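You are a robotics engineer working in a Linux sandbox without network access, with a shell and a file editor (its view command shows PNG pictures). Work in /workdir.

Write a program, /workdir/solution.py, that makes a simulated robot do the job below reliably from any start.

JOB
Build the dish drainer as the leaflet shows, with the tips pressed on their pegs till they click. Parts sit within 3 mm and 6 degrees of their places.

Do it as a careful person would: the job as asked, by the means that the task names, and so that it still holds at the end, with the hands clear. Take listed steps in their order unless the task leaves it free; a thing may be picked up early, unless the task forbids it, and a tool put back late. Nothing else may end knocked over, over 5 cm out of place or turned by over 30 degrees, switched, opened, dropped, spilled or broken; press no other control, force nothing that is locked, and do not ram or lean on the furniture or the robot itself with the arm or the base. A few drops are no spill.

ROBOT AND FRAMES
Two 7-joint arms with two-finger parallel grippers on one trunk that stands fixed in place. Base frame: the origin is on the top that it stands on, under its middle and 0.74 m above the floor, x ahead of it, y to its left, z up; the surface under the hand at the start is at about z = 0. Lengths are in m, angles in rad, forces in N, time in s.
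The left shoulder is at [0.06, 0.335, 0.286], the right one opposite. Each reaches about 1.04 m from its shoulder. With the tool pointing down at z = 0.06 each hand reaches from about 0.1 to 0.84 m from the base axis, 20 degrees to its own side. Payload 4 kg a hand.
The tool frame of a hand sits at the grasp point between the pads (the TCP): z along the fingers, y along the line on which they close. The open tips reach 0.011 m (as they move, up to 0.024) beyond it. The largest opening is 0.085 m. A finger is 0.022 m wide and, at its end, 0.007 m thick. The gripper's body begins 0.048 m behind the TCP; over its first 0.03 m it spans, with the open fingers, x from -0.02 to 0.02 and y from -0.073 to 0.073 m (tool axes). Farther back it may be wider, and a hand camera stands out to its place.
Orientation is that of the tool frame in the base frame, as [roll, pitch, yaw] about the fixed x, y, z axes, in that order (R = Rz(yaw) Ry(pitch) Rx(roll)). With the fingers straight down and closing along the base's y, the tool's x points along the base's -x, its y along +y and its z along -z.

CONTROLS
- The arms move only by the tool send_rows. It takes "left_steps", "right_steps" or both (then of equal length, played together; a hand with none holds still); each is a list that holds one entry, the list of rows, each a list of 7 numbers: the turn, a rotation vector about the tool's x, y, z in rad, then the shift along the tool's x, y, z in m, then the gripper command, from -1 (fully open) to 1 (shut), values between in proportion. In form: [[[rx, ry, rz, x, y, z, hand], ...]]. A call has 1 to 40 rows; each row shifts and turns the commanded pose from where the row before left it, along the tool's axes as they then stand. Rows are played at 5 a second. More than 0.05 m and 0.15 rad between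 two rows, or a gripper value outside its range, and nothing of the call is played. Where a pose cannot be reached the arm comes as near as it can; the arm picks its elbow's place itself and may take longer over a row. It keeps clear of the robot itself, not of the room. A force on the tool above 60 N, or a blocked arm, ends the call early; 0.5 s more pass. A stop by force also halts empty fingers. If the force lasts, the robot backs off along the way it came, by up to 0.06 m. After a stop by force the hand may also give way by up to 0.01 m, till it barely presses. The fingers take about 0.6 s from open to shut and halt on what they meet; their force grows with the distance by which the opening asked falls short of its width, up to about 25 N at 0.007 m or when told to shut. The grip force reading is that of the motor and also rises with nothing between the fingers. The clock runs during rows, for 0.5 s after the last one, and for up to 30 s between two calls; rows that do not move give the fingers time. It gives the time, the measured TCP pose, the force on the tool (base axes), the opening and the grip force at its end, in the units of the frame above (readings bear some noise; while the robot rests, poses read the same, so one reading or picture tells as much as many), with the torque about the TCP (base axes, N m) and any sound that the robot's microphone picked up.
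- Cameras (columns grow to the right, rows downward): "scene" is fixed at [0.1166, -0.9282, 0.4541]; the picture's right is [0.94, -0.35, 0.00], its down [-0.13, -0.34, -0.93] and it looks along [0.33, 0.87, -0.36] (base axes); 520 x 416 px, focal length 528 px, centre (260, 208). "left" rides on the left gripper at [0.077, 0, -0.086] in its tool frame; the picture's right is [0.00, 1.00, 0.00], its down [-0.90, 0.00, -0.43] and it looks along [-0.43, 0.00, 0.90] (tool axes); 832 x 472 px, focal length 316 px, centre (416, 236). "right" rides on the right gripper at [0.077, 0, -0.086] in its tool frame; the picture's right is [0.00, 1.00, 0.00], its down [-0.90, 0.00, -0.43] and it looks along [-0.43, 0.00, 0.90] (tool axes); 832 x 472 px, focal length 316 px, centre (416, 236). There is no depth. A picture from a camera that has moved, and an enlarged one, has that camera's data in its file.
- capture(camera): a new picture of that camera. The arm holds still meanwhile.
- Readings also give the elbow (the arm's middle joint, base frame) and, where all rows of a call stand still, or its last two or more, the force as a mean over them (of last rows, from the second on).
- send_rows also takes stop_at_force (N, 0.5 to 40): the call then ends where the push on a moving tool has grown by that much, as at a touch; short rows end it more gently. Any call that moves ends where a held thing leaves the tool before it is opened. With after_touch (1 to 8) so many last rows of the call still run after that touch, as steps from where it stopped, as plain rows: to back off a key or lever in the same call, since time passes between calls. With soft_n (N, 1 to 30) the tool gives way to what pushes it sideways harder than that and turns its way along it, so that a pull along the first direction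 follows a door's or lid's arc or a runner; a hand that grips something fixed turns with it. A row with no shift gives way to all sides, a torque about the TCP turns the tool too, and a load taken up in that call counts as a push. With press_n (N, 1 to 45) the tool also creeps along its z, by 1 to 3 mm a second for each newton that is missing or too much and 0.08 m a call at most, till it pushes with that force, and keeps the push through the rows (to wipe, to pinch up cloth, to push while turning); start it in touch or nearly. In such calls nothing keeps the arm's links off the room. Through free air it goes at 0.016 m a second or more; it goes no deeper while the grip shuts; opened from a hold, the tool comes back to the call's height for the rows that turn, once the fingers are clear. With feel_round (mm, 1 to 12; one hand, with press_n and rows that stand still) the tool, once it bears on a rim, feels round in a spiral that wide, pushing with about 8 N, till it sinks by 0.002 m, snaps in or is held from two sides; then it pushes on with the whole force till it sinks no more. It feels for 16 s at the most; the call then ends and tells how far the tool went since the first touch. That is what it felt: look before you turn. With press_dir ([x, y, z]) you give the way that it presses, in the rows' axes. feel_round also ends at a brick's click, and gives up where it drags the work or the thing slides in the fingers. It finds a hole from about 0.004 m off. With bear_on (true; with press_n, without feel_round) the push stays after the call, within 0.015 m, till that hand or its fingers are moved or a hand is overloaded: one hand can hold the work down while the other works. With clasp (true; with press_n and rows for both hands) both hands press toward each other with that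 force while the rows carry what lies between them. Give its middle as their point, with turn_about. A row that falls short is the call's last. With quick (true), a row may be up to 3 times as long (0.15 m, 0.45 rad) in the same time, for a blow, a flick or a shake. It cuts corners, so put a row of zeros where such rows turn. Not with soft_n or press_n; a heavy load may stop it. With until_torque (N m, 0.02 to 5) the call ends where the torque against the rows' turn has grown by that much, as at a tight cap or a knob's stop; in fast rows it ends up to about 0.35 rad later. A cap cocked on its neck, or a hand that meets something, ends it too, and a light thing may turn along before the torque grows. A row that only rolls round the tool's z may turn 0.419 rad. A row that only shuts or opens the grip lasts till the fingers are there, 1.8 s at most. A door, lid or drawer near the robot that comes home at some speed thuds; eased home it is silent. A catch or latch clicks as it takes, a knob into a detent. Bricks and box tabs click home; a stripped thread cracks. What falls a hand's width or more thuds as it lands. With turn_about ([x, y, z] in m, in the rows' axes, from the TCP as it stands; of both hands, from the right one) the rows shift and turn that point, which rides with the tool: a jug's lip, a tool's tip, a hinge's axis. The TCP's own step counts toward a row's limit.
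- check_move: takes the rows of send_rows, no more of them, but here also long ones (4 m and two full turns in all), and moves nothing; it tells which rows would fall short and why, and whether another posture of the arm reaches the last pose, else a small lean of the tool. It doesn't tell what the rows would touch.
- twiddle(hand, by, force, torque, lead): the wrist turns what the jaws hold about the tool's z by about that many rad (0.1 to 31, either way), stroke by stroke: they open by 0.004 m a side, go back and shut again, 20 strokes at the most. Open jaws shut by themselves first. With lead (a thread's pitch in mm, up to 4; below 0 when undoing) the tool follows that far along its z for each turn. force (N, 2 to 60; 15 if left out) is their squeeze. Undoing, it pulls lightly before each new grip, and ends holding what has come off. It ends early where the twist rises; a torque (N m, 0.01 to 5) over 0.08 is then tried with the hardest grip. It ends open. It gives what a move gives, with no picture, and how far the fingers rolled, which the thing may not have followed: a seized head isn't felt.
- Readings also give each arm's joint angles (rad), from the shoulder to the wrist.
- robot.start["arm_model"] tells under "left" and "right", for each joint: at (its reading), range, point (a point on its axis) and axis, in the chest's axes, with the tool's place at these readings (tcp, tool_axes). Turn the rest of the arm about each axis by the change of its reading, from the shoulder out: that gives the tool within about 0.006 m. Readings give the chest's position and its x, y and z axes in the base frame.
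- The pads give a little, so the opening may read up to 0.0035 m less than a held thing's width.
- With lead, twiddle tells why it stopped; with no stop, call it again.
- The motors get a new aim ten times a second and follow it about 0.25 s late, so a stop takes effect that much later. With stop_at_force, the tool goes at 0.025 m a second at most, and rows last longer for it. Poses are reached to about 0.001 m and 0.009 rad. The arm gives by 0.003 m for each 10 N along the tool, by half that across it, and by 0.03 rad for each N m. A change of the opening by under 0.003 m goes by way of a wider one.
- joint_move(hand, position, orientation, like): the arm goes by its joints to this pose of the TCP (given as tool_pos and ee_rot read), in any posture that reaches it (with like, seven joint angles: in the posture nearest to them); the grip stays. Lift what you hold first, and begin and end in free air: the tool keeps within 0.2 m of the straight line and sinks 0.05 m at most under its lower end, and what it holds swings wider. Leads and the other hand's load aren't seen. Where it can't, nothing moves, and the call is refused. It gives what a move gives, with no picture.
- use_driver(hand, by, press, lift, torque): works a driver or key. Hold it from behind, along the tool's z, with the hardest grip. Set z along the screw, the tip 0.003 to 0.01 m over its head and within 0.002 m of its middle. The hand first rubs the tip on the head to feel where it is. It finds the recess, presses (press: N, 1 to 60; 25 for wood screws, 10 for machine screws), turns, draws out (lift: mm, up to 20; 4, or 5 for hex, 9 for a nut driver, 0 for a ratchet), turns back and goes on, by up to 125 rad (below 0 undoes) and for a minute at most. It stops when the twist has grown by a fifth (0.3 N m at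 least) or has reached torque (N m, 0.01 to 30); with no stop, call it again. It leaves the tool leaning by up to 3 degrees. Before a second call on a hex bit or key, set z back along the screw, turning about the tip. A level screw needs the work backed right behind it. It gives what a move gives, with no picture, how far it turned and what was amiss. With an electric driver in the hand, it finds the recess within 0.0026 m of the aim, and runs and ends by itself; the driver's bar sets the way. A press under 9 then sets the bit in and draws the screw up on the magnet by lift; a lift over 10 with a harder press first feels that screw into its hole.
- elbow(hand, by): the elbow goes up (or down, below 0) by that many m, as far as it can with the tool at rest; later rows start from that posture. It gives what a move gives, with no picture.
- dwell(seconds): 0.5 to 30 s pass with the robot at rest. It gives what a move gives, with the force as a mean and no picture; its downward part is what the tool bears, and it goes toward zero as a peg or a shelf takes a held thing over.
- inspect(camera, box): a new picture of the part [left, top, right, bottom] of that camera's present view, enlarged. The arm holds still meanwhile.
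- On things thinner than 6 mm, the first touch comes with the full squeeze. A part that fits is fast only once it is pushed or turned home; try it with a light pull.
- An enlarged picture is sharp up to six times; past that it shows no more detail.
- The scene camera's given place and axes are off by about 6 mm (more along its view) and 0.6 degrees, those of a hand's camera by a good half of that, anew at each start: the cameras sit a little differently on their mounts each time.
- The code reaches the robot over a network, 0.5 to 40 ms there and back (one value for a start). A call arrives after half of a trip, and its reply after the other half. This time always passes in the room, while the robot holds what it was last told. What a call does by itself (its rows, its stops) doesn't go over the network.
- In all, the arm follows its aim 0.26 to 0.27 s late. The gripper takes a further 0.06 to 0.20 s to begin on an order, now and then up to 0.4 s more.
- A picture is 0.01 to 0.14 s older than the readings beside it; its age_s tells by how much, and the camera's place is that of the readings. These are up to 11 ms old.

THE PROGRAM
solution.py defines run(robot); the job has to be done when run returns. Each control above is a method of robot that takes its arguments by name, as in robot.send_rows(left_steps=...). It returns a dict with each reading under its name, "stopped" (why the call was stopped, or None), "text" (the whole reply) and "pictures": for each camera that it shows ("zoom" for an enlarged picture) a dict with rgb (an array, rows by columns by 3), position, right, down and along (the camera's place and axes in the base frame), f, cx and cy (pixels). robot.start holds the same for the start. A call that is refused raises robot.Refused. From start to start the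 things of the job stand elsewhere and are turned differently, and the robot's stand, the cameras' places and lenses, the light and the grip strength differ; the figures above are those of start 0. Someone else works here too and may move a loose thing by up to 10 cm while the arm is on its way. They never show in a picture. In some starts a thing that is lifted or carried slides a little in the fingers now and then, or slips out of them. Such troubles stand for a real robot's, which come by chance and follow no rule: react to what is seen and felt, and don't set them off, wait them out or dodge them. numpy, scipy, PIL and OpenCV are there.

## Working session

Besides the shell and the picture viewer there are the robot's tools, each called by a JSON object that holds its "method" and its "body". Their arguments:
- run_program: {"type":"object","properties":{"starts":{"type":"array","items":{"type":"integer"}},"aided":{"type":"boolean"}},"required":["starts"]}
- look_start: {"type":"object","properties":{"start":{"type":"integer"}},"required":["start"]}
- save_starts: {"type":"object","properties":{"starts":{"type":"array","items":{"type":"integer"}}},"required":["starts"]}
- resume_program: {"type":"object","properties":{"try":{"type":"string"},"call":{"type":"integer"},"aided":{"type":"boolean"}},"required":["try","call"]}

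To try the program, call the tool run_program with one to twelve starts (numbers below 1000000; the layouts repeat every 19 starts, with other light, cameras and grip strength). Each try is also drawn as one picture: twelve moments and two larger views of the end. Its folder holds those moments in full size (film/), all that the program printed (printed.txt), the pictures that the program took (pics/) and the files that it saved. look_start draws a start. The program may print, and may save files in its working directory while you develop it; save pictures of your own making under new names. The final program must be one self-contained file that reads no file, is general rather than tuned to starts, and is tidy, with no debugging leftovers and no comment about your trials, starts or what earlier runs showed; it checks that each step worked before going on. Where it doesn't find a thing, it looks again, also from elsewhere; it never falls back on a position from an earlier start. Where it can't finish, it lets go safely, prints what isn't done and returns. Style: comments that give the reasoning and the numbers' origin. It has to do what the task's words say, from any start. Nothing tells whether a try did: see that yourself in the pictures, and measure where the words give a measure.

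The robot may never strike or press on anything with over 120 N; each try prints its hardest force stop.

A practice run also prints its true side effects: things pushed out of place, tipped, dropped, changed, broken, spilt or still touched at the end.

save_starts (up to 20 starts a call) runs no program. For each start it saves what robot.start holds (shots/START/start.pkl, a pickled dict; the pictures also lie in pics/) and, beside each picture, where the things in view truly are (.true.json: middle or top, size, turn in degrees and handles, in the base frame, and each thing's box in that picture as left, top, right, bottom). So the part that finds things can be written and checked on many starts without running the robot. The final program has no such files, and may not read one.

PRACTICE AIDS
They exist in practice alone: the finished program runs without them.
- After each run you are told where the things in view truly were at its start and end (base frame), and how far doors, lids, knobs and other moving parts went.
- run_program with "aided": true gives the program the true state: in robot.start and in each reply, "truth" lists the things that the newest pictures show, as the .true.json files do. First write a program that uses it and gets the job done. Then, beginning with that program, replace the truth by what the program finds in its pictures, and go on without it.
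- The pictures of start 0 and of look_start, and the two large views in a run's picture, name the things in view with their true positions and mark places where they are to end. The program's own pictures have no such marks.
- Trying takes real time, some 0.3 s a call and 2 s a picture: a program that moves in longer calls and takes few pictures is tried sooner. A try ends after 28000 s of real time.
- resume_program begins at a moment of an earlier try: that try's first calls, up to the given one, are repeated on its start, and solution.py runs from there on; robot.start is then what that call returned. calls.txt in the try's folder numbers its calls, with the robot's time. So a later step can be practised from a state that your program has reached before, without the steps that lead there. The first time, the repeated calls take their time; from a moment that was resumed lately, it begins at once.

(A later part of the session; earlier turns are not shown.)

View /workdir/tmp/scenes0.png

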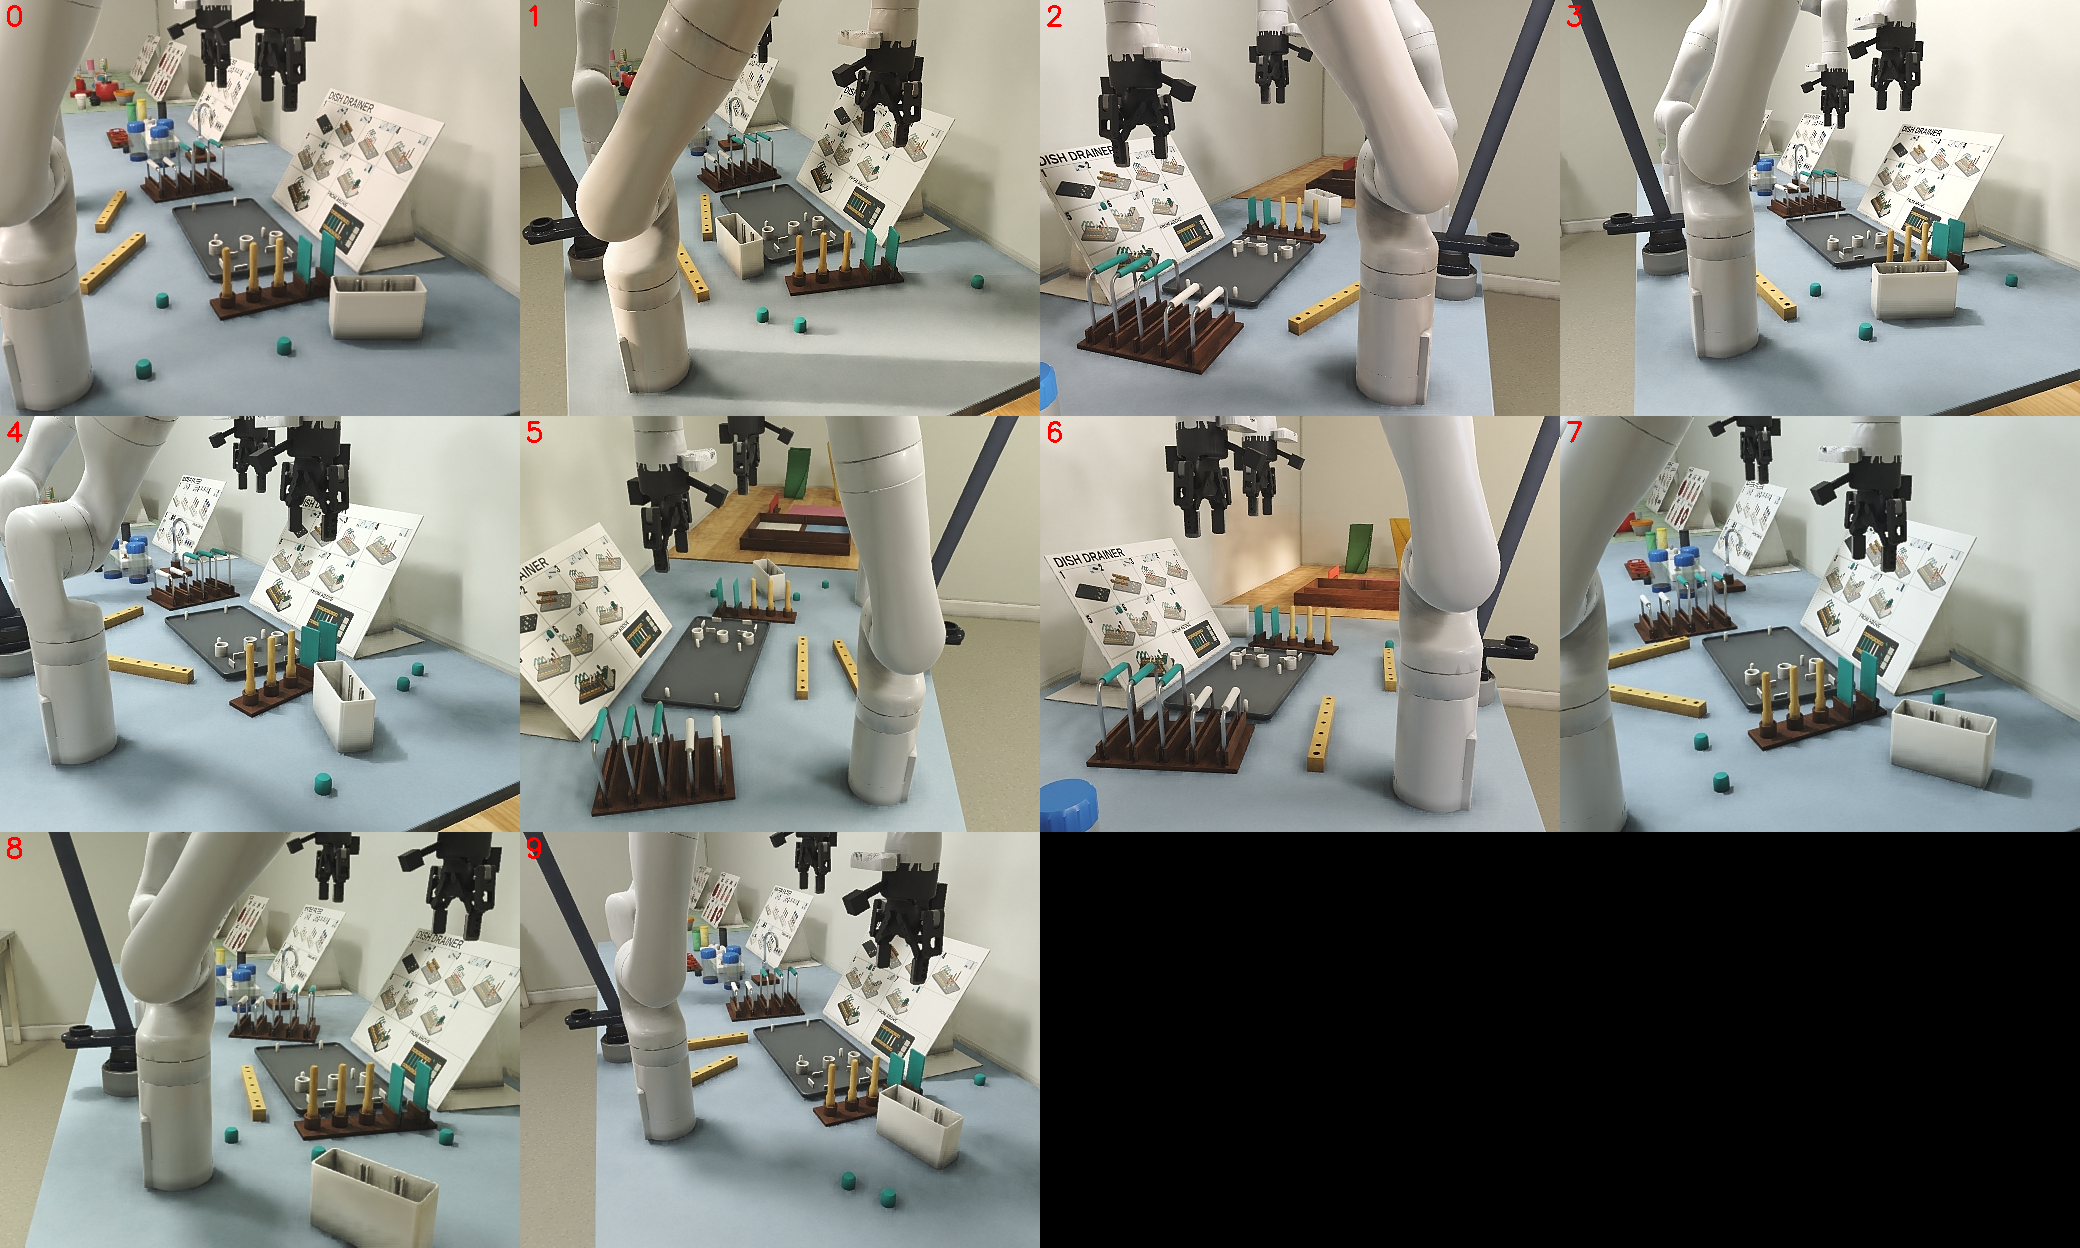

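View /workdir/tmp/scenes1.png

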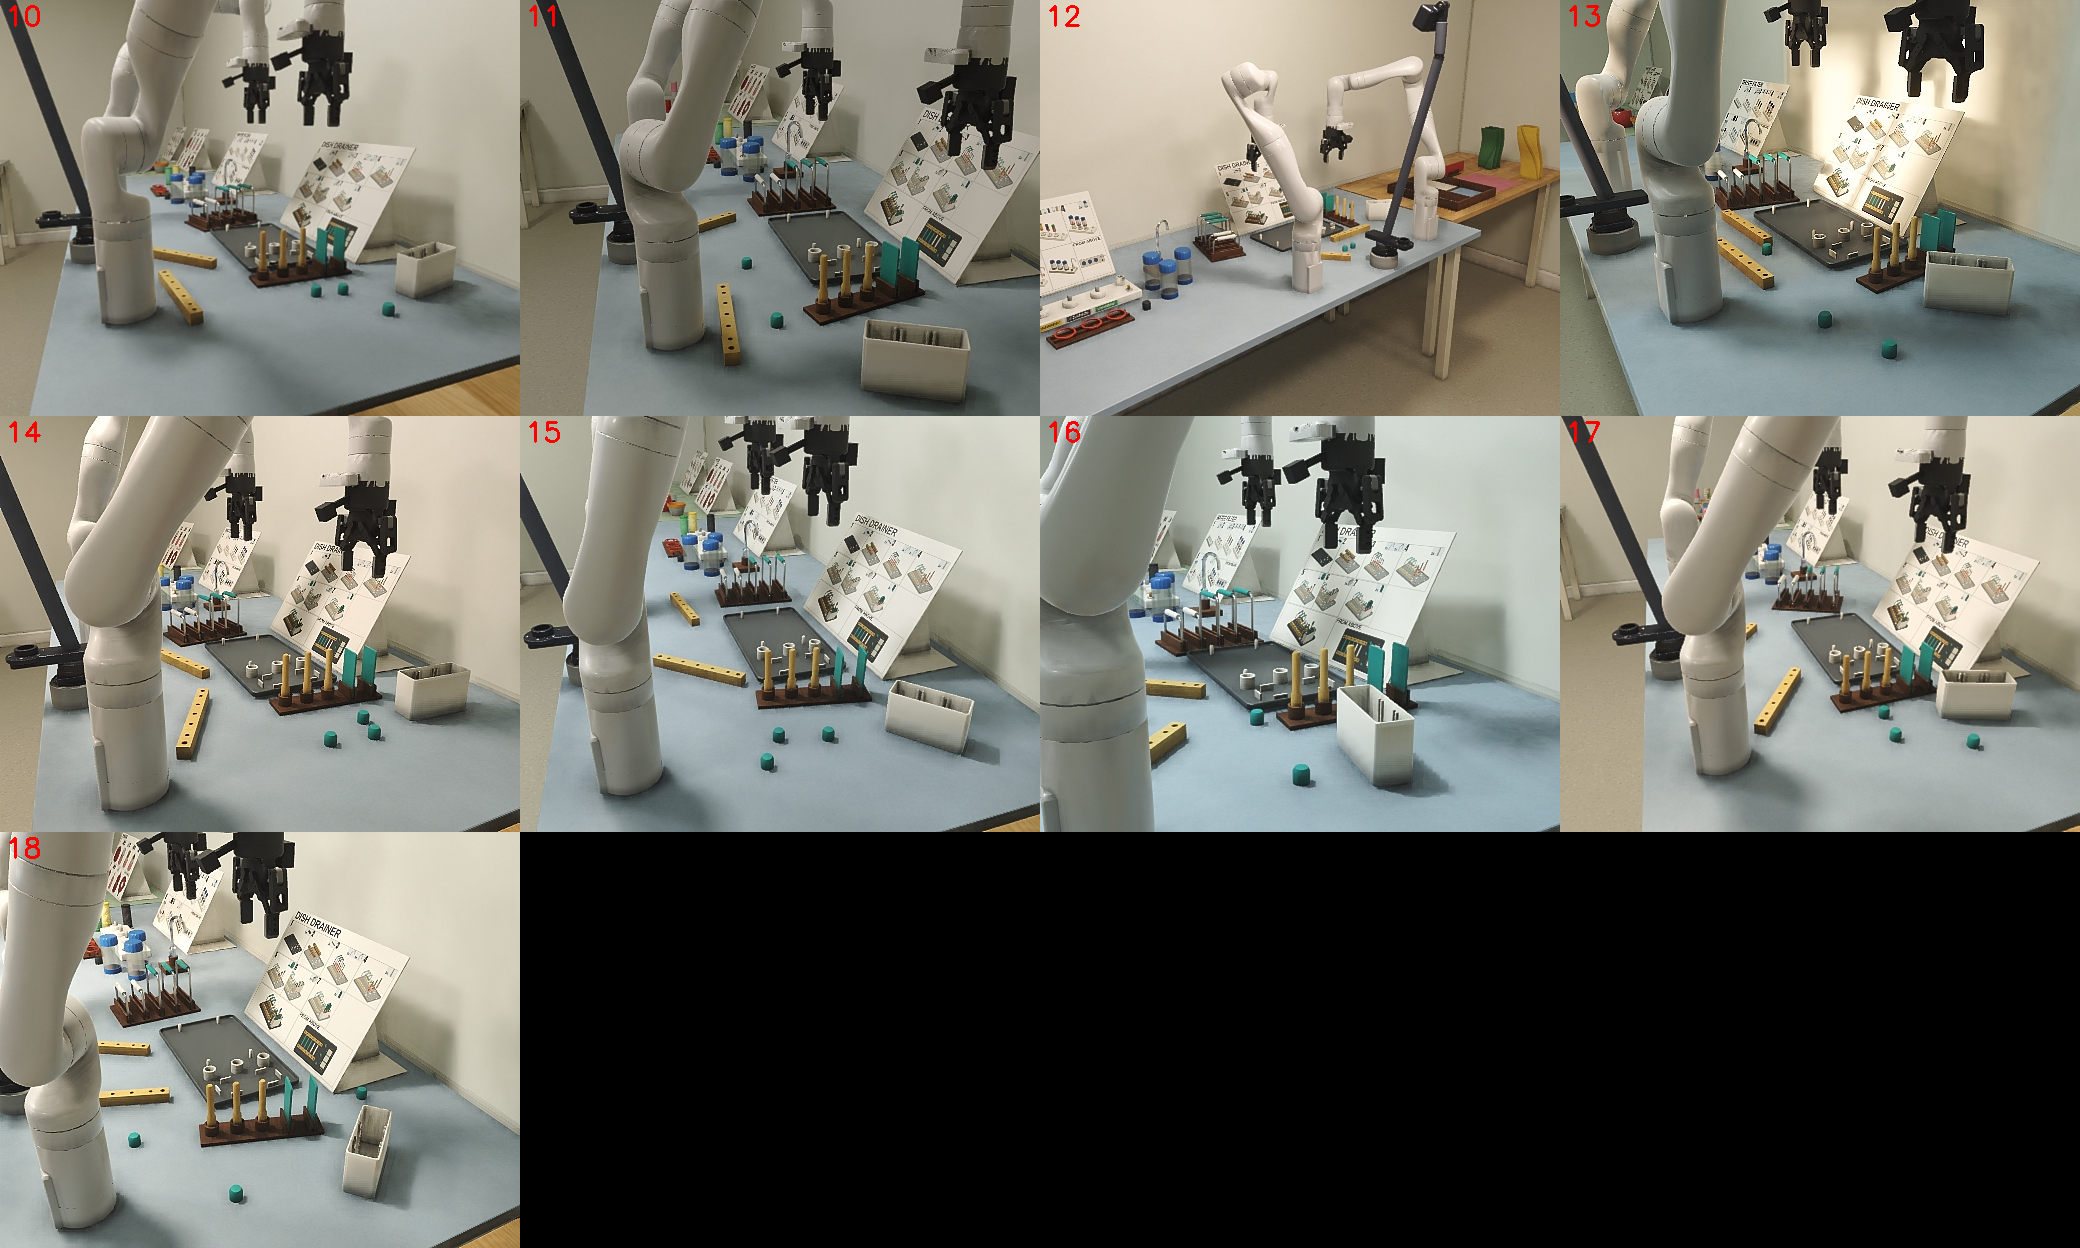

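```bash
cd /workdir; python3 - <<'E'
import json
seen={}
for s in range(19):
    for c in ('scene','left','right'):
        d=json.load(open(f'shots/{s}/pics/000_{c}.true.json'))
        for t in d['things']:
            seen.setdefault(t['name'],{})[s]=t
        ks=set(d.keys())
for n,v in seen.items():
    print(n,len(v), set(tuple(t['size']) for t in v.values()), set(k for t in v.values() for k in t))
    if 'hold' in n or 'leaf' in n or 'tray' in n:
        for s,t in v.items(): print('   ',s,t)
E
cat > solution.py <<'E'
import numpy as np
from scipy.spatial.transform import Rotation as Rot
def run(robot):
    print(robot.start.get('truth'))
    r=robot.inspect(camera='scene', box=[270,85,450,275])
    print(r['text'])
    print({k:v for k,v in r['pictures']['zoom'].items() if k!='rgb'}, r['pictures']['zoom']['rgb'].shape)
    print(r.get('truth'))
    # left hand: camera faces the leaflet
    def pose(r,h): return np.array(r[h+'_tool_pos']), Rot.from_euler('xyz',r[h+'_ee_rot'])
    def go(h,p,R):
        p0,R0=pose(robot.last,h)
        n=int(max(np.linalg.norm(p-p0)/0.04,(R0.inv()*R).magnitude()/0.12))+1
        rows=[];pc,Rc=p0,R0
        for i in range(1,n+1):
            pn=p0+(p-p0)*i/n; Rn=R0*Rot.from_rotvec((R0.inv()*R).as_rotvec()*i/n)
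            rows.append(list((Rc.inv()*Rn).as_rotvec())+list(Rc.inv().apply(pn-pc))+[-1]); pc,Rc=pn,Rn
        robot.last=robot.send_rows(**{h+'_steps':[rows]})
        print(robot.last['text'], list(robot.last['pictures']))
    robot.last=robot.start
    down=Rot.from_euler('xyz',[np.pi,0,np.pi])
    go('right',np.array([0.4,-0.35,0.35]),down)
    go('left',np.array([0.42,0.03,0.30]),Rot.from_euler('y',-0.35)*down)
    r=robot.capture(camera='left'); print(r['text'])
    r=robot.inspect(camera='left',box=[216,60,616,330]); print(r['text'])
    go('left',np.array([0.46,0.03,0.30]),Rot.from_euler('y',-0.75)*down)
    r=robot.capture(camera='left'); print(r['text'])
    r=robot.inspect(camera='left',box=[216,30,616,330]); print(r['text'])
E
```

```text
drainer rail 19 {(0.214, 0.022, 0.022)} {'yaw', 'box', 'size', 'centre', 'name', 'foot_top_z', 'tilt'}
tall plate hoop 19 {(0.107, 0.012, 0.111)} {'yaw', 'box', 'size', 'centre', 'name', 'foot_top_z', 'tilt'}
low plate hoop 19 {(0.107, 0.012, 0.076)} {'yaw', 'box', 'size', 'centre', 'name', 'foot_top_z', 'tilt'}
glass peg 19 {(0.016, 0.016, 0.1)} {'yaw', 'box', 'size', 'centre', 'name', 'foot_top_z', 'tilt'}
cutlery cup 19 {(0.05, 0.13, 0.08)} {'yaw', 'box', 'size', 'centre', 'name', 'foot_top_z', 'tilt'}
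cup divider 19 {(0.042, 0.004, 0.092)} {'yaw', 'box', 'size', 'centre', 'name', 'foot_top_z', 'tilt'}
peg tip 19 {(0.021, 0.021, 0.02)} {'yaw', 'box', 'size', 'centre', 'name', 'foot_top_z', 'tilt'}
hoop holder 2 {(0.136, 0.21, 0.03)} {'yaw', 'box', 'size', 'centre', 'name', 'foot_top_z', 'tilt'}
    2 {'name': 'hoop holder', 'centre': [0.411, 0.334, 0.015], 'size': [0.136, 0.21, 0.03], 'yaw': -88.0, 'tilt': 0, 'foot_top_z': [0.0, 0.03], 'box': [707, 40, 832, 209]}
    3 {'name': 'hoop holder', 'centre': [0.429, 0.345, 0.015], 'size': [0.136, 0.21, 0.03], 'yaw': -84.0, 'tilt': 0, 'foot_top_z': [0.0, 0.03], 'box': [721, 49, 832, 228]}
dish drainer leaflet 1 {(0.42, 0.193, 0.265)} {'yaw', 'box', 'size', 'centre', 'name', 'foot_top_z', 'tilt'}
    2 {'name': 'dish drainer leaflet', 'centre': [0.661, 0.067, 0.133], 'size': [0.42, 0.193, 0.265], 'yaw': -90.0, 'tilt': 0, 'foot_top_z': [0.0, 0.265], 'box': [427, 236, 832, 472]}
peg holder 2 {(0.056, 0.22, 0.03)} {'yaw', 'box', 'size', 'centre', 'name', 'foot_top_z', 'tilt'}
    8 {'name': 'peg holder', 'centre': [0.361, -0.248, 0.015], 'size': [0.056, 0.22, 0.03], 'yaw': -91.0, 'tilt': 0, 'foot_top_z': [0.0, 0.03], 'box': [369, 0, 425, 137]}
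    16 {'name': 'peg holder', 'centre': [0.455, -0.108, 0.015], 'size': [0.056, 0.22, 0.03], 'yaw': -93.0, 'tilt': 0, 'foot_top_z': [0.0, 0.03], 'box': [390, 56, 452, 260]}
```

{"method": "run_program", "body": {"starts": [0], "aided": true}}

```text
start 0: the program ran to its end; ended at 5 s after 8 calls; force stops 0; side effects: none; picture: runs/003_start0/film.png
truly, at the start (base frame, m): drainer rail middle [0.187, 0.247, 0.011], turned 71.0 degrees; drainer rail middle [0.166, -0.017, 0.011], turned -125.0 degrees; tall plate hoop middle [0.43, 0.369, 0.064], turned -83.0 degrees; tall plate hoop middle [0.389, 0.364, 0.064], turned -83.0 degrees; tall plate hoop middle [0.472, 0.374, 0.064], turned -83.0 degrees; low plate hoop middle [0.346, 0.358, 0.046], turned -83.0 degrees; low plate hoop middle [0.304, 0.353, 0.046], turned -83.0 degrees; glass peg middle [0.32, -0.233, 0.058], turned 93.0 degrees; glass peg middle [0.364, -0.231, 0.058], turned 93.0 degrees; glass peg middle [0.409, -0.229, 0.058], turned 93.0 degrees; cutlery cup middle [0.508, -0.365, 0.04], turned -109.0 degrees; cup divider middle [0.455, -0.227, 0.054], turned -87.0 degrees; cup divider middle [0.499, -0.224, 0.054], turned -87.0 degrees; peg tip middle [0.17, -0.348, 0.01], turned 57.0 degrees; peg tip middle [0.224, -0.186, 0.01], turned 172.0 degrees; peg tip middle [0.362, -0.365, 0.01], turned 87.0 degrees
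truly, at the end (base frame, m): drainer rail middle [0.187, 0.247, 0.011], turned 71.0 degrees; drainer rail middle [0.166, -0.017, 0.011], turned -125.0 degrees; tall plate hoop middle [0.43, 0.369, 0.064], turned -83.0 degrees; tall plate hoop middle [0.389, 0.364, 0.064], turned -83.0 degrees; tall plate hoop middle [0.472, 0.374, 0.064], turned -83.0 degrees; low plate hoop middle [0.346, 0.358, 0.046], turned -83.0 degrees; low plate hoop middle [0.304, 0.353, 0.046], turned -83.0 degrees; glass peg middle [0.32, -0.233, 0.058], turned 93.0 degrees; glass peg middle [0.364, -0.231, 0.058], turned 93.0 degrees; glass peg middle [0.409, -0.229, 0.058], turned 93.0 degrees; cutlery cup middle [0.508, -0.365, 0.04], turned -109.0 degrees; cup divider middle [0.455, -0.227, 0.054], turned -87.0 degrees; cup divider middle [0.499, -0.224, 0.054], turned -87.0 degrees; peg tip middle [0.17, -0.348, 0.01], turned 57.0 degrees; peg tip middle [0.224, -0.186, 0.01], turned 172.0 degrees; peg tip middle [0.362, -0.365, 0.01], turned 87.0 degrees
021, 0.02], 'yaw': 87.0, 'tilt': 0, 'foot_top_z': [0.0, 0.021]}]
clock: 1.7
left_tool_pos: [0.4243, 0.1773, 0.304]
left_ee_rot: [-3.142, 0.0, -3.141]
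left_force: [-0.1, -0.3, -0.6]
left_wrist_torque: [-0.02, 0.02, 0.0]
left_opening: 0.0853
left_grip_force: 0.1
left_joint angles: [0.023, 0.255, -0.476, 1.606, 0.12, 1.311, 2.623]
left_elbow: [0.1639, 0.3336, 0.6957]
right_tool_pos: [0.3994, -0.3506, 0.3519]
right_ee_rot: [3.138, 0.004, 3.141]
right_force: [0.6, 0.0, -0.2]
right_wrist_torque: [-0.02, 0.0, -0.01]
right_opening: 0.0853
right_grip_force: 0.1
right_joint angles: [-0.932, 0.152, -0.995, 1.623, 0.124, 1.435, 3.067]
right_elbow: [0.0879, -0.3827, 0.7049]
right joints allow a turn about the tool's z of: [6.109, 0.0]
chest position: [-0.0001, -0.0002, 0.2857]
chest axes: [[1.0, 0.0, 0.0], [0.0, 1.0, 0.0], [0.0, 0.0, 1.0]] []
clock: 3.8
left_tool_pos: [0.4196, 0.0312, 0.3015]
left_ee_rot: [-3.136, 0.346, -3.138]
left_force: [-0.3, -0.9, 0.2]
left_wrist_torque: [0.0, -0.01, 0.01]
left_opening: 0.0853
left_grip_force: 0.0
left_joint angles: [0.452, 0.271, -0.525, 1.663, 0.471, 1.075, 2.0]
left_elbow: [0.1611, 0.2891, 0.693]
right_tool_pos: [0.3996, -0.3501, 0.3516]
right_ee_rot: [-3.141, 0.002, 3.141]
right_force: [0.6, 0.4, 0.6]
right_wrist_torque: [-0.01, 0.01, 0.02]
right_opening: 0.0853
right_grip_force: 0.1
right_joint angles: [-0.925, 0.154, -0.995, 1.621, 0.129, 1.436, 3.06]
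right_elbow: [0.0896, -0.3818, 0.7009]
left joints allow a turn about the tool's z of: [1.571, -5.236]
chest position: [-0.0001, -0.0002, 0.2857]
chest axes: [[1.0, 0.0, 0.0], [0.0, 1.0, 0.0], [0.0, 0.0, 1.0]] []
taken
1.75 times; it has an f, cx and cy of its own
clock: 5.3
left_tool_pos: [0.4601, 0.0297, 0.2991]
left_ee_rot: [3.135, 0.751, 3.135]
left_force: [0.5, 0.1, 0.4]
left_wrist_torque: [-0.04, -0.06, 0.02]
left_opening: 0.0853
left_grip_force: 0.0
left_joint angles: [0.672, 0.248, -0.41, 1.913, 1.045, 0.883, 1.438]
left_elbow: [0.1433, 0.2732, 0.6936]
right_tool_pos: [0.3995, -0.3502, 0.3515]
right_ee_rot: [3.14, 0.0, 3.141]
right_force: [0.1, 0.1, -0.3]
right_wrist_torque: [0.02, -0.02, -0.03]
right_opening: 0.0853
right_grip_force: 0.1
right_joint angles: [-0.925, 0.155, -0.995, 1.621, 0.129, 1.436, 3.06]
right_elbow: [0.0896, -0.3818, 0.7009]
left joints allow a turn about the tool's z of: [1.571, -4.538]
chest position: [-0.0001, -0.0002, 0.2857]
chest axes: [[1.0, 0.0, 0.0], [0.0, 1.0, 0.0], [0.0, 0.0, 1.0]] []
taken
1.57 times; it has an f, cx and cy of its own
```

```bash
cd /workdir; ls -R runs/003_start0; cat runs/003_start0/calls.txt; head -c 5000 runs/003_start0/printed.txt | cut -c1-600; cat runs/003_start0/pics/*zoom*.json
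```

```text
runs/003_start0:
calls.txt
film
film.png
pics
printed.txt
solution.py

runs/003_start0/film:
00_0s.png
01_0s.png
02_0s.png
03_5s.png
04_5s.png
05_5s.png
06_5s.png
07_5s.png
08_5s.png
09_5s.png
10_5s.png
11_5s.png

runs/003_start0/pics:
000_left.json
000_left.png
000_right.json
000_right.png
000_scene.json
000_scene.png
001_zoom.json
001_zoom.png
004_left.json
004_left.png
005_zoom.json
005_zoom.png
008_left.json
008_left.png
009_zoom.json
009_zoom.png
1 0.1 s inspect
2 1.7 s send_rows
3 3.8 s send_rows
4 3.8 s capture
5 3.9 s inspect
6 5.3 s send_rows
7 5.4 s capture
8 5.4 s inspect
[{'name': 'drainer rail', 'centre': [0.187, 0.247, 0.011], 'size': [0.214, 0.022, 0.022], 'yaw': 71.0, 'tilt': 0, 'foot_top_z': [0.0, 0.022]}, {'name': 'drainer rail', 'centre': [0.166, -0.017, 0.011], 'size': [0.214, 0.022, 0.022], 'yaw': -125.0, 'tilt': 0, 'foot_top_z': [0.0, 0.022]}, {'name': 'tall plate hoop', 'centre': [0.43, 0.369, 0.064], 'size': [0.107, 0.012, 0.111], 'yaw': -83.0, 'tilt': 2, 'foot_top_z': [0.008, 0.119]}, {'name': 'tall plate hoop', 'centre': [0.389, 0.364, 0.064], 'size': [0.107, 0.012, 0.111], 'yaw': -83.0, 'tilt': 2, 'foot_top_z': [0.008, 0.119]}, {'name': 'tall pl
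2.19 times; it has an f, cx and cy of its own
{'position': array([ 0.1166, -0.9282,  0.4541]), 'right': array([ 0.9355, -0.3532,  0.    ]), 'down': array([-0.1267, -0.3356, -0.9334]), 'along': array([ 0.3297,  0.8733, -0.3587]), 'f': 1155.8, 'cx': 41.1, 'cy': 269.3, 'age_s': 0.105} (416, 520, 3)
[{'name': 'drainer rail', 'centre': [0.187, 0.247, 0.011], 'size': [0.214, 0.022, 0.022], 'yaw': 71.0, 'tilt': 0, 'foot_top_z': [0.0, 0.022]}, {'name': 'drainer rail', 'centre': [0.166, -0.017, 0.011], 'size': [0.214, 0.022, 0.022], 'yaw': -125.0, 'tilt': 0, 'foot_top_z': [0.0, 0.022]}, {'name': 'tall plate hoop', 'centre': [0.43, 0.369, 0.064], 'size': [0.107, 0.012, 0.111], 'yaw': -83.0, 'tilt': 2, 'foot_top_z': [0.008, 0.119]}, {'name': 'tall plate hoop', 'centre': [0.389, 0.364, 0.064], 'size': [0.107, 0.012, 0.111], 'yaw': -83.0, 'tilt': 2, 'foot_top_z': [0.008, 0.119]}, {'name': 'tall pl
clock: 1.7
left_tool_pos: [0.4243, 0.1773, 0.304]
left_ee_rot: [-3.142, 0.0, -3.141]
left_force: [-0.1, -0.3, -0.6]
left_wrist_torque: [-0.02, 0.02, 
{"position": [0.1166, -0.9282, 0.4541], "right": [0.9355, -0.3532, 0.0], "down": [-0.1267, -0.3356, -0.9334], "along": [0.3297, 0.8733, -0.3587], "f": 1155.8, "cx": 41.1, "cy": 269.3, "age_s": 0.105}{"position": [0.318, 0.0313, 0.3566], "right": [-0.0011, 1.0, -0.0038], "down": [0.7045, 0.0034, 0.7098], "along": [0.7097, -0.0019, -0.7045], "f": 553.3, "cx": 416.0, "cy": 307.7, "age_s": 0.11}{"position": [0.3455, 0.0297, 0.3099], "right": [0.0024, 1.0, 0.0051], "down": [0.3668, -0.0057, 0.9303], "along": [0.9303, -0.0004, -0.3668], "f": 498.0, "cx": 416.0, "cy": 324.1, "age_s": 0.089}
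```

View /workdir/runs/003_start0/pics/004_left.png

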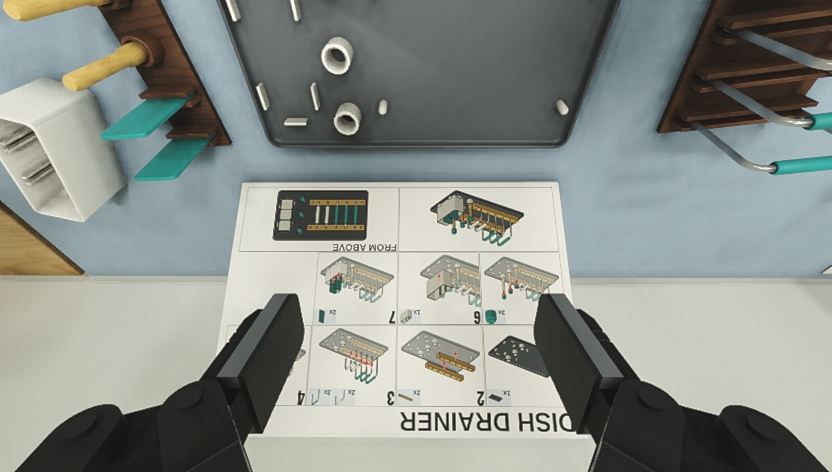

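View /workdir/runs/003_start0/pics/008_left.png

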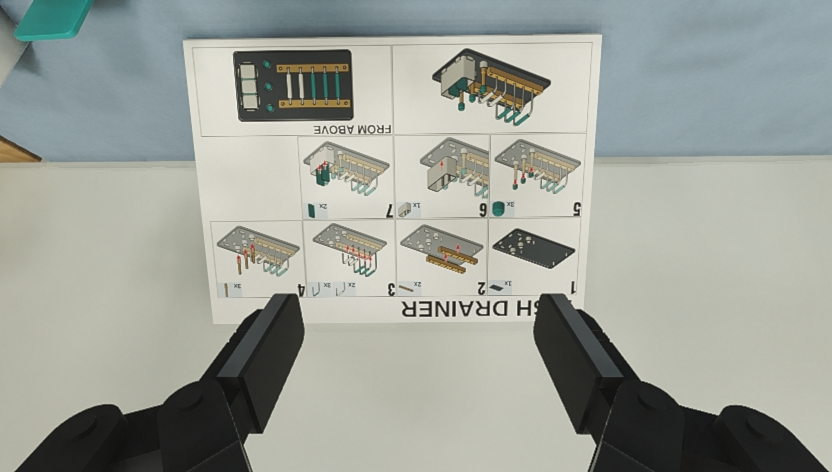

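View /workdir/runs/003_start0/film.png

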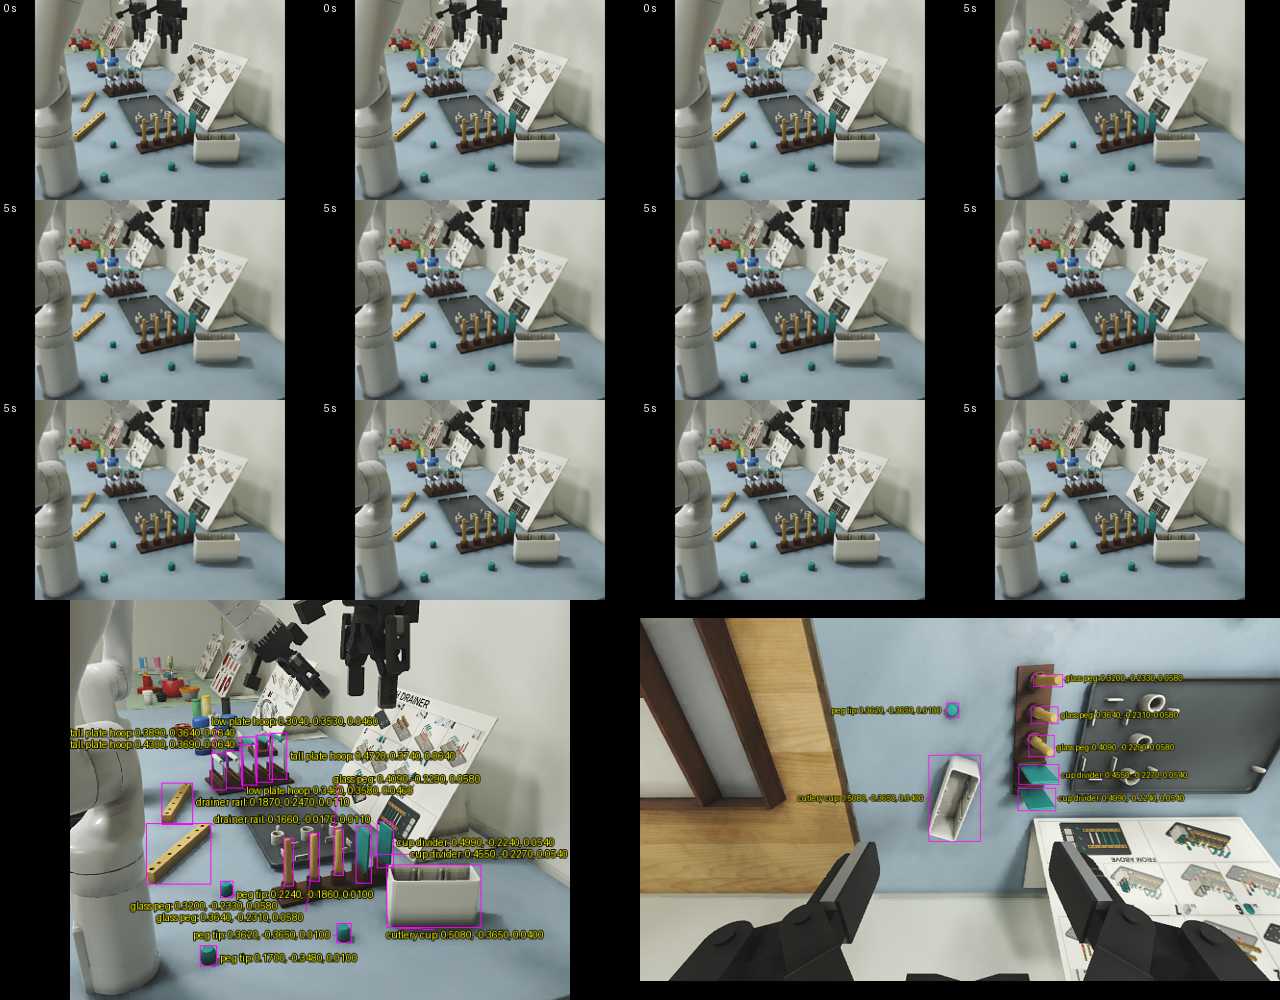

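```bash
cd /workdir; cat > dev/base0.py <<'E'
import numpy as np, json, pickle
from scipy.spatial.transform import Rotation as Rot
from PIL import Image
DOWN=Rot.from_euler('xyz',[np.pi,0,np.pi])
def down(yaw=0,pitch=0): return Rot.from_euler('z',yaw)*Rot.from_euler('y',pitch)*DOWN
class B:
    def __init__(s,robot):
        s.r=robot; s.last=robot.start; s.g={'left':-1,'right':-1}; s.n=0
    def pose(s,h): return np.array(s.last[h+'_tool_pos']), Rot.from_euler('xyz',s.last[h+'_ee_rot'])
    def go(s,h,p,R,step=0.04,hold=1,**kw):
        p=np.array(p,float)
        p0,R0=s.pose(h)
        n=int(max(np.linalg.norm(p-p0)/step,(R0.inv()*R).magnitude()/0.12))+1
        rows=[];pc,Rc=p0,R0
        for i in range(1,n+1):
            pn=p0+(p-p0)*i/n; Rn=R0*Rot.from_rotvec((R0.inv()*R).as_rotvec()*i/n)
            rows.append([float(v) for v in list((Rc.inv()*Rn).as_rotvec())+list(Rc.inv().apply(pn-pc))+[s.g[h]]]); pc,Rc=pn,Rn
        rows+=[[0]*6+[s.g[h]]]*hold
        s.last=s.r.send_rows(**{h+'_steps':[rows]},**kw)
        p1,R1=s.pose(h)
        print('go',h,p.round(4),'err mm',((p1-p)*1000).round(1),'rot',(R1*R.inv()).as_rotvec().round(4),s.last['stopped'],s.last[h+'_force'],s.last[h+'_joint angles'])
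    def grip(s,h,g,n=3):
        s.g[h]=g; s.last=s.r.send_rows(**{h+'_steps':[[[0]*6+[g]]*n]})
        print('grip',g,s.last[h+'_opening'],s.last[h+'_grip_force'],s.last[h+'_force'])
    def save(s,name,pic,r=None):
        d=dict(pic); d['reply']={k:v for k,v in (r or {}).items() if k!='pictures'}
        pickle.dump(d,open(name+'.pkl','wb'))
    def cap(s,h,name):
        r=s.r.capture(camera=h); s.save(name,r['pictures'][h],r); return r['pictures'][h]
    def zoom(s,h,box,name):
        r=s.r.inspect(camera=h,box=[int(b) for b in box]); s.save(name,r['pictures']['zoom'],r); return r['pictures']['zoom']
E
cat dev/base0.py - > solution.py <<'E'
def run(robot):
    b=B(robot)
    b.go('right',[0.42,-0.33,0.35],down(0.4))
    b.go('left',[0.46,0.03,0.30],down(0,-0.75))
    for i,box in enumerate([[390,35,600,135],[195,40,395,140],[390,130,590,222],[290,130,490,222],[390,212,590,302],[205,212,405,302]]):
        b.zoom('left',box,f'leaf{i}')
    b.go('left',[0.42,0.03,0.30],down(0,0.43)); b.cap('left','tray_top')
    b.go('left',[0.42,0.03,0.15],down(0,0.0)); b.cap('left','tray_near')
    b.go('left',[0.42,0.03,0.30],down(0,0.0))
    b.go('left',[0.42,0.36,0.30],down(0,0.0));b.cap('left','hoops')
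    b.go('left',[0.22,0.2,0.15],down(0,0.0));b.cap('left','rail')
    b.go('left',[0.35,0.3,0.3],down(0,0.0))
    b.go('right',[0.508,-0.365,0.22],down(1.2,0.43)); b.cap('right','cup')
    b.go('right',[0.42,-0.23,0.22],down(1.57,0.0)); b.cap('right','pegs')
E
```

```text
(no output)
```

{"method": "run_program", "body": {"starts": [0]}}

```text
start 0: the program ran to its end; ended at 21 s after 22 calls; force stops 0; side effects: none; picture: runs/004_start0/film.png
truly, at the start (base frame, m): drainer rail middle [0.187, 0.247, 0.011], turned 71.0 degrees; drainer rail middle [0.166, -0.017, 0.011], turned -125.0 degrees; tall plate hoop middle [0.43, 0.369, 0.064], turned -83.0 degrees; tall plate hoop middle [0.389, 0.364, 0.064], turned -83.0 degrees; tall plate hoop middle [0.472, 0.374, 0.064], turned -83.0 degrees; low plate hoop middle [0.346, 0.358, 0.046], turned -83.0 degrees; low plate hoop middle [0.304, 0.353, 0.046], turned -83.0 degrees; glass peg middle [0.32, -0.233, 0.058], turned 93.0 degrees; glass peg middle [0.364, -0.231, 0.058], turned 93.0 degrees; glass peg middle [0.409, -0.229, 0.058], turned 93.0 degrees; cutlery cup middle [0.508, -0.365, 0.04], turned -109.0 degrees; cup divider middle [0.455, -0.227, 0.054], turned -87.0 degrees; cup divider middle [0.499, -0.224, 0.054], turned -87.0 degrees; peg tip middle [0.17, -0.348, 0.01], turned 57.0 degrees; peg tip middle [0.224, -0.186, 0.01], turned 172.0 degrees; peg tip middle [0.362, -0.365, 0.01], turned 87.0 degrees
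truly, at the end (base frame, m): drainer rail middle [0.187, 0.247, 0.011], turned 71.0 degrees; drainer rail middle [0.166, -0.017, 0.011], turned -125.0 degrees; tall plate hoop middle [0.43, 0.369, 0.064], turned -83.0 degrees; tall plate hoop middle [0.389, 0.364, 0.064], turned -83.0 degrees; tall plate hoop middle [0.472, 0.374, 0.064], turned -83.0 degrees; low plate hoop middle [0.346, 0.358, 0.046], turned -83.0 degrees; low plate hoop middle [0.304, 0.353, 0.046], turned -83.0 degrees; glass peg middle [0.32, -0.233, 0.058], turned 93.0 degrees; glass peg middle [0.364, -0.231, 0.058], turned 93.0 degrees; glass peg middle [0.409, -0.229, 0.058], turned 93.0 degrees; cutlery cup middle [0.508, -0.365, 0.04], turned -109.0 degrees; cup divider middle [0.455, -0.227, 0.054], turned -87.0 degrees; cup divider middle [0.499, -0.224, 0.054], turned -87.0 degrees; peg tip middle [0.17, -0.348, 0.01], turned 57.0 degrees; peg tip middle [0.224, -0.186, 0.01], turned 172.0 degrees; peg tip middle [0.362, -0.365, 0.01], turned 87.0 degrees
go right [ 0.42 -0.33  0.35] err mm [ 1.  -2.3  1.5] rot [ 0.0013 -0.0016 -0.0024] None [-0.2, 0.1, -0.3] [-1.004, 0.513, -1.574, 1.564, 0.513, 1.576, 2.974]
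go left [0.46 0.03 0.3 ] err mm [-1.1 -0.9 -0.5] rot [-0.0012  0.004   0.0045] None [0.1, -0.2, 0.3] [0.796, 0.232, -0.255, 1.915, 0.995, 0.848, 1.471]
go left [0.42 0.03 0.3 ] err mm [0.6 0.8 0.6] rot [-0.0006 -0.006  -0.0103] None [0.0, 0.1, 0.4] [0.319, 0.723, -0.524, 0.998, 0.047, 1.806, 2.372]
go left [0.42 0.03 0.15] err mm [-0.9  0.9 -0.8] rot [-0.0006  0.002   0.0036] None [-0.1, -0.5, 0.1] [0.346, 0.607, -0.538, 1.66, 0.358, 0.976, 2.131]
go left [0.42 0.03 0.3 ] err mm [-1.2  1.1  1.6] rot [-0.0016  0.002   0.0036] None [-0.1, -0.8, -0.3] [0.305, 0.457, -0.613, 1.372, 0.258, 1.393, 2.224]
go left [0.42 0.36 0.3 ] err mm [ 1.6 -3.4  0.4] rot [0.0016 0.     0.0016] None [0.2, -0.3, -0.1] [-0.661, 0.209, -0.712, 1.702, 0.143, 1.283, 3.06]
go left [0.22 0.2  0.15] err mm [ 2.8  2.2 -2.3] rot [0.0016 0.     0.0016] None [0.8, -0.2, 0.0] [-0.197, 0.094, -0.901, 2.426, 0.124, 0.661, 2.34]
go left [0.35 0.3  0.3 ] err mm [-1.4 -1.5  0.5] rot [ 0.0016 -0.002  -0.0016] None [0.4, -0.2, -0.4] [-0.501, -0.007, -0.593, 1.888, -0.003, 1.258, 3.051]
go right [ 0.508 -0.365  0.22 ] err mm [-30.7  13.5  40.9] rot [ 0.1053 -0.1035 -0.2603] None [0.3, -0.5, -0.2] [-0.569, 1.068, -1.742, 1.496, 1.089, 2.047, 3.06]
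go right [ 0.42 -0.23  0.22] err mm [ 16.8 -39.7  11.7] rot [-0.0976  0.0111 -0.2133] None [0.2, -1.0, -0.2] [-0.482, 1.265, -2.044, 1.761, 1.141, 2.047, 3.058]
```

```bash
cd /workdir; ls runs/004_start0 runs/004_start0/pics; python3 - <<'E'
import pickle,numpy as np,glob
from PIL import Image
d='runs/004_start0/'
f=lambda n: pickle.load(open(glob.glob(d+'**/'+n+'.pkl',recursive=True)[0],'rb'))
ims=[f(f'leaf{i}')['rgb'][::-1,::-1] for i in range(6)]
Image.fromarray(np.vstack([np.hstack([ims[4],ims[5]]),np.hstack([ims[2],ims[3]]),np.hstack([ims[0],ims[1]])])).save('tmp/leaf.png')
ims=[f(n)['rgb'] for n in 'tray_top tray_near hoops rail cup pegs'.split()]
Image.fromarray(np.vstack([np.hstack(ims[i*2:i*2+2]) for i in range(3)])).save('tmp/parts.png')
E
```

```text
runs/004_start0:
calls.txt
cup.pkl
film
film.png
hoops.pkl
leaf0.pkl
leaf1.pkl
leaf2.pkl
leaf3.pkl
leaf4.pkl
leaf5.pkl
pegs.pkl
pics
printed.txt
rail.pkl
solution.py
tray_near.pkl
tray_top.pkl

runs/004_start0/pics:
000_left.json
000_left.png
000_right.json
000_right.png
000_scene.json
000_scene.png
003_zoom.json
003_zoom.png
004_zoom.json
004_zoom.png
005_zoom.json
005_zoom.png
006_zoom.json
006_zoom.png
007_zoom.json
007_zoom.png
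008_zoom.json
008_zoom.png
011_left.json
011_left.png
013_left.json
013_left.png
017_left.json
017_left.png
019_left.json
019_left.png
023_right.json
023_right.png
025_right.json
025_right.png
```

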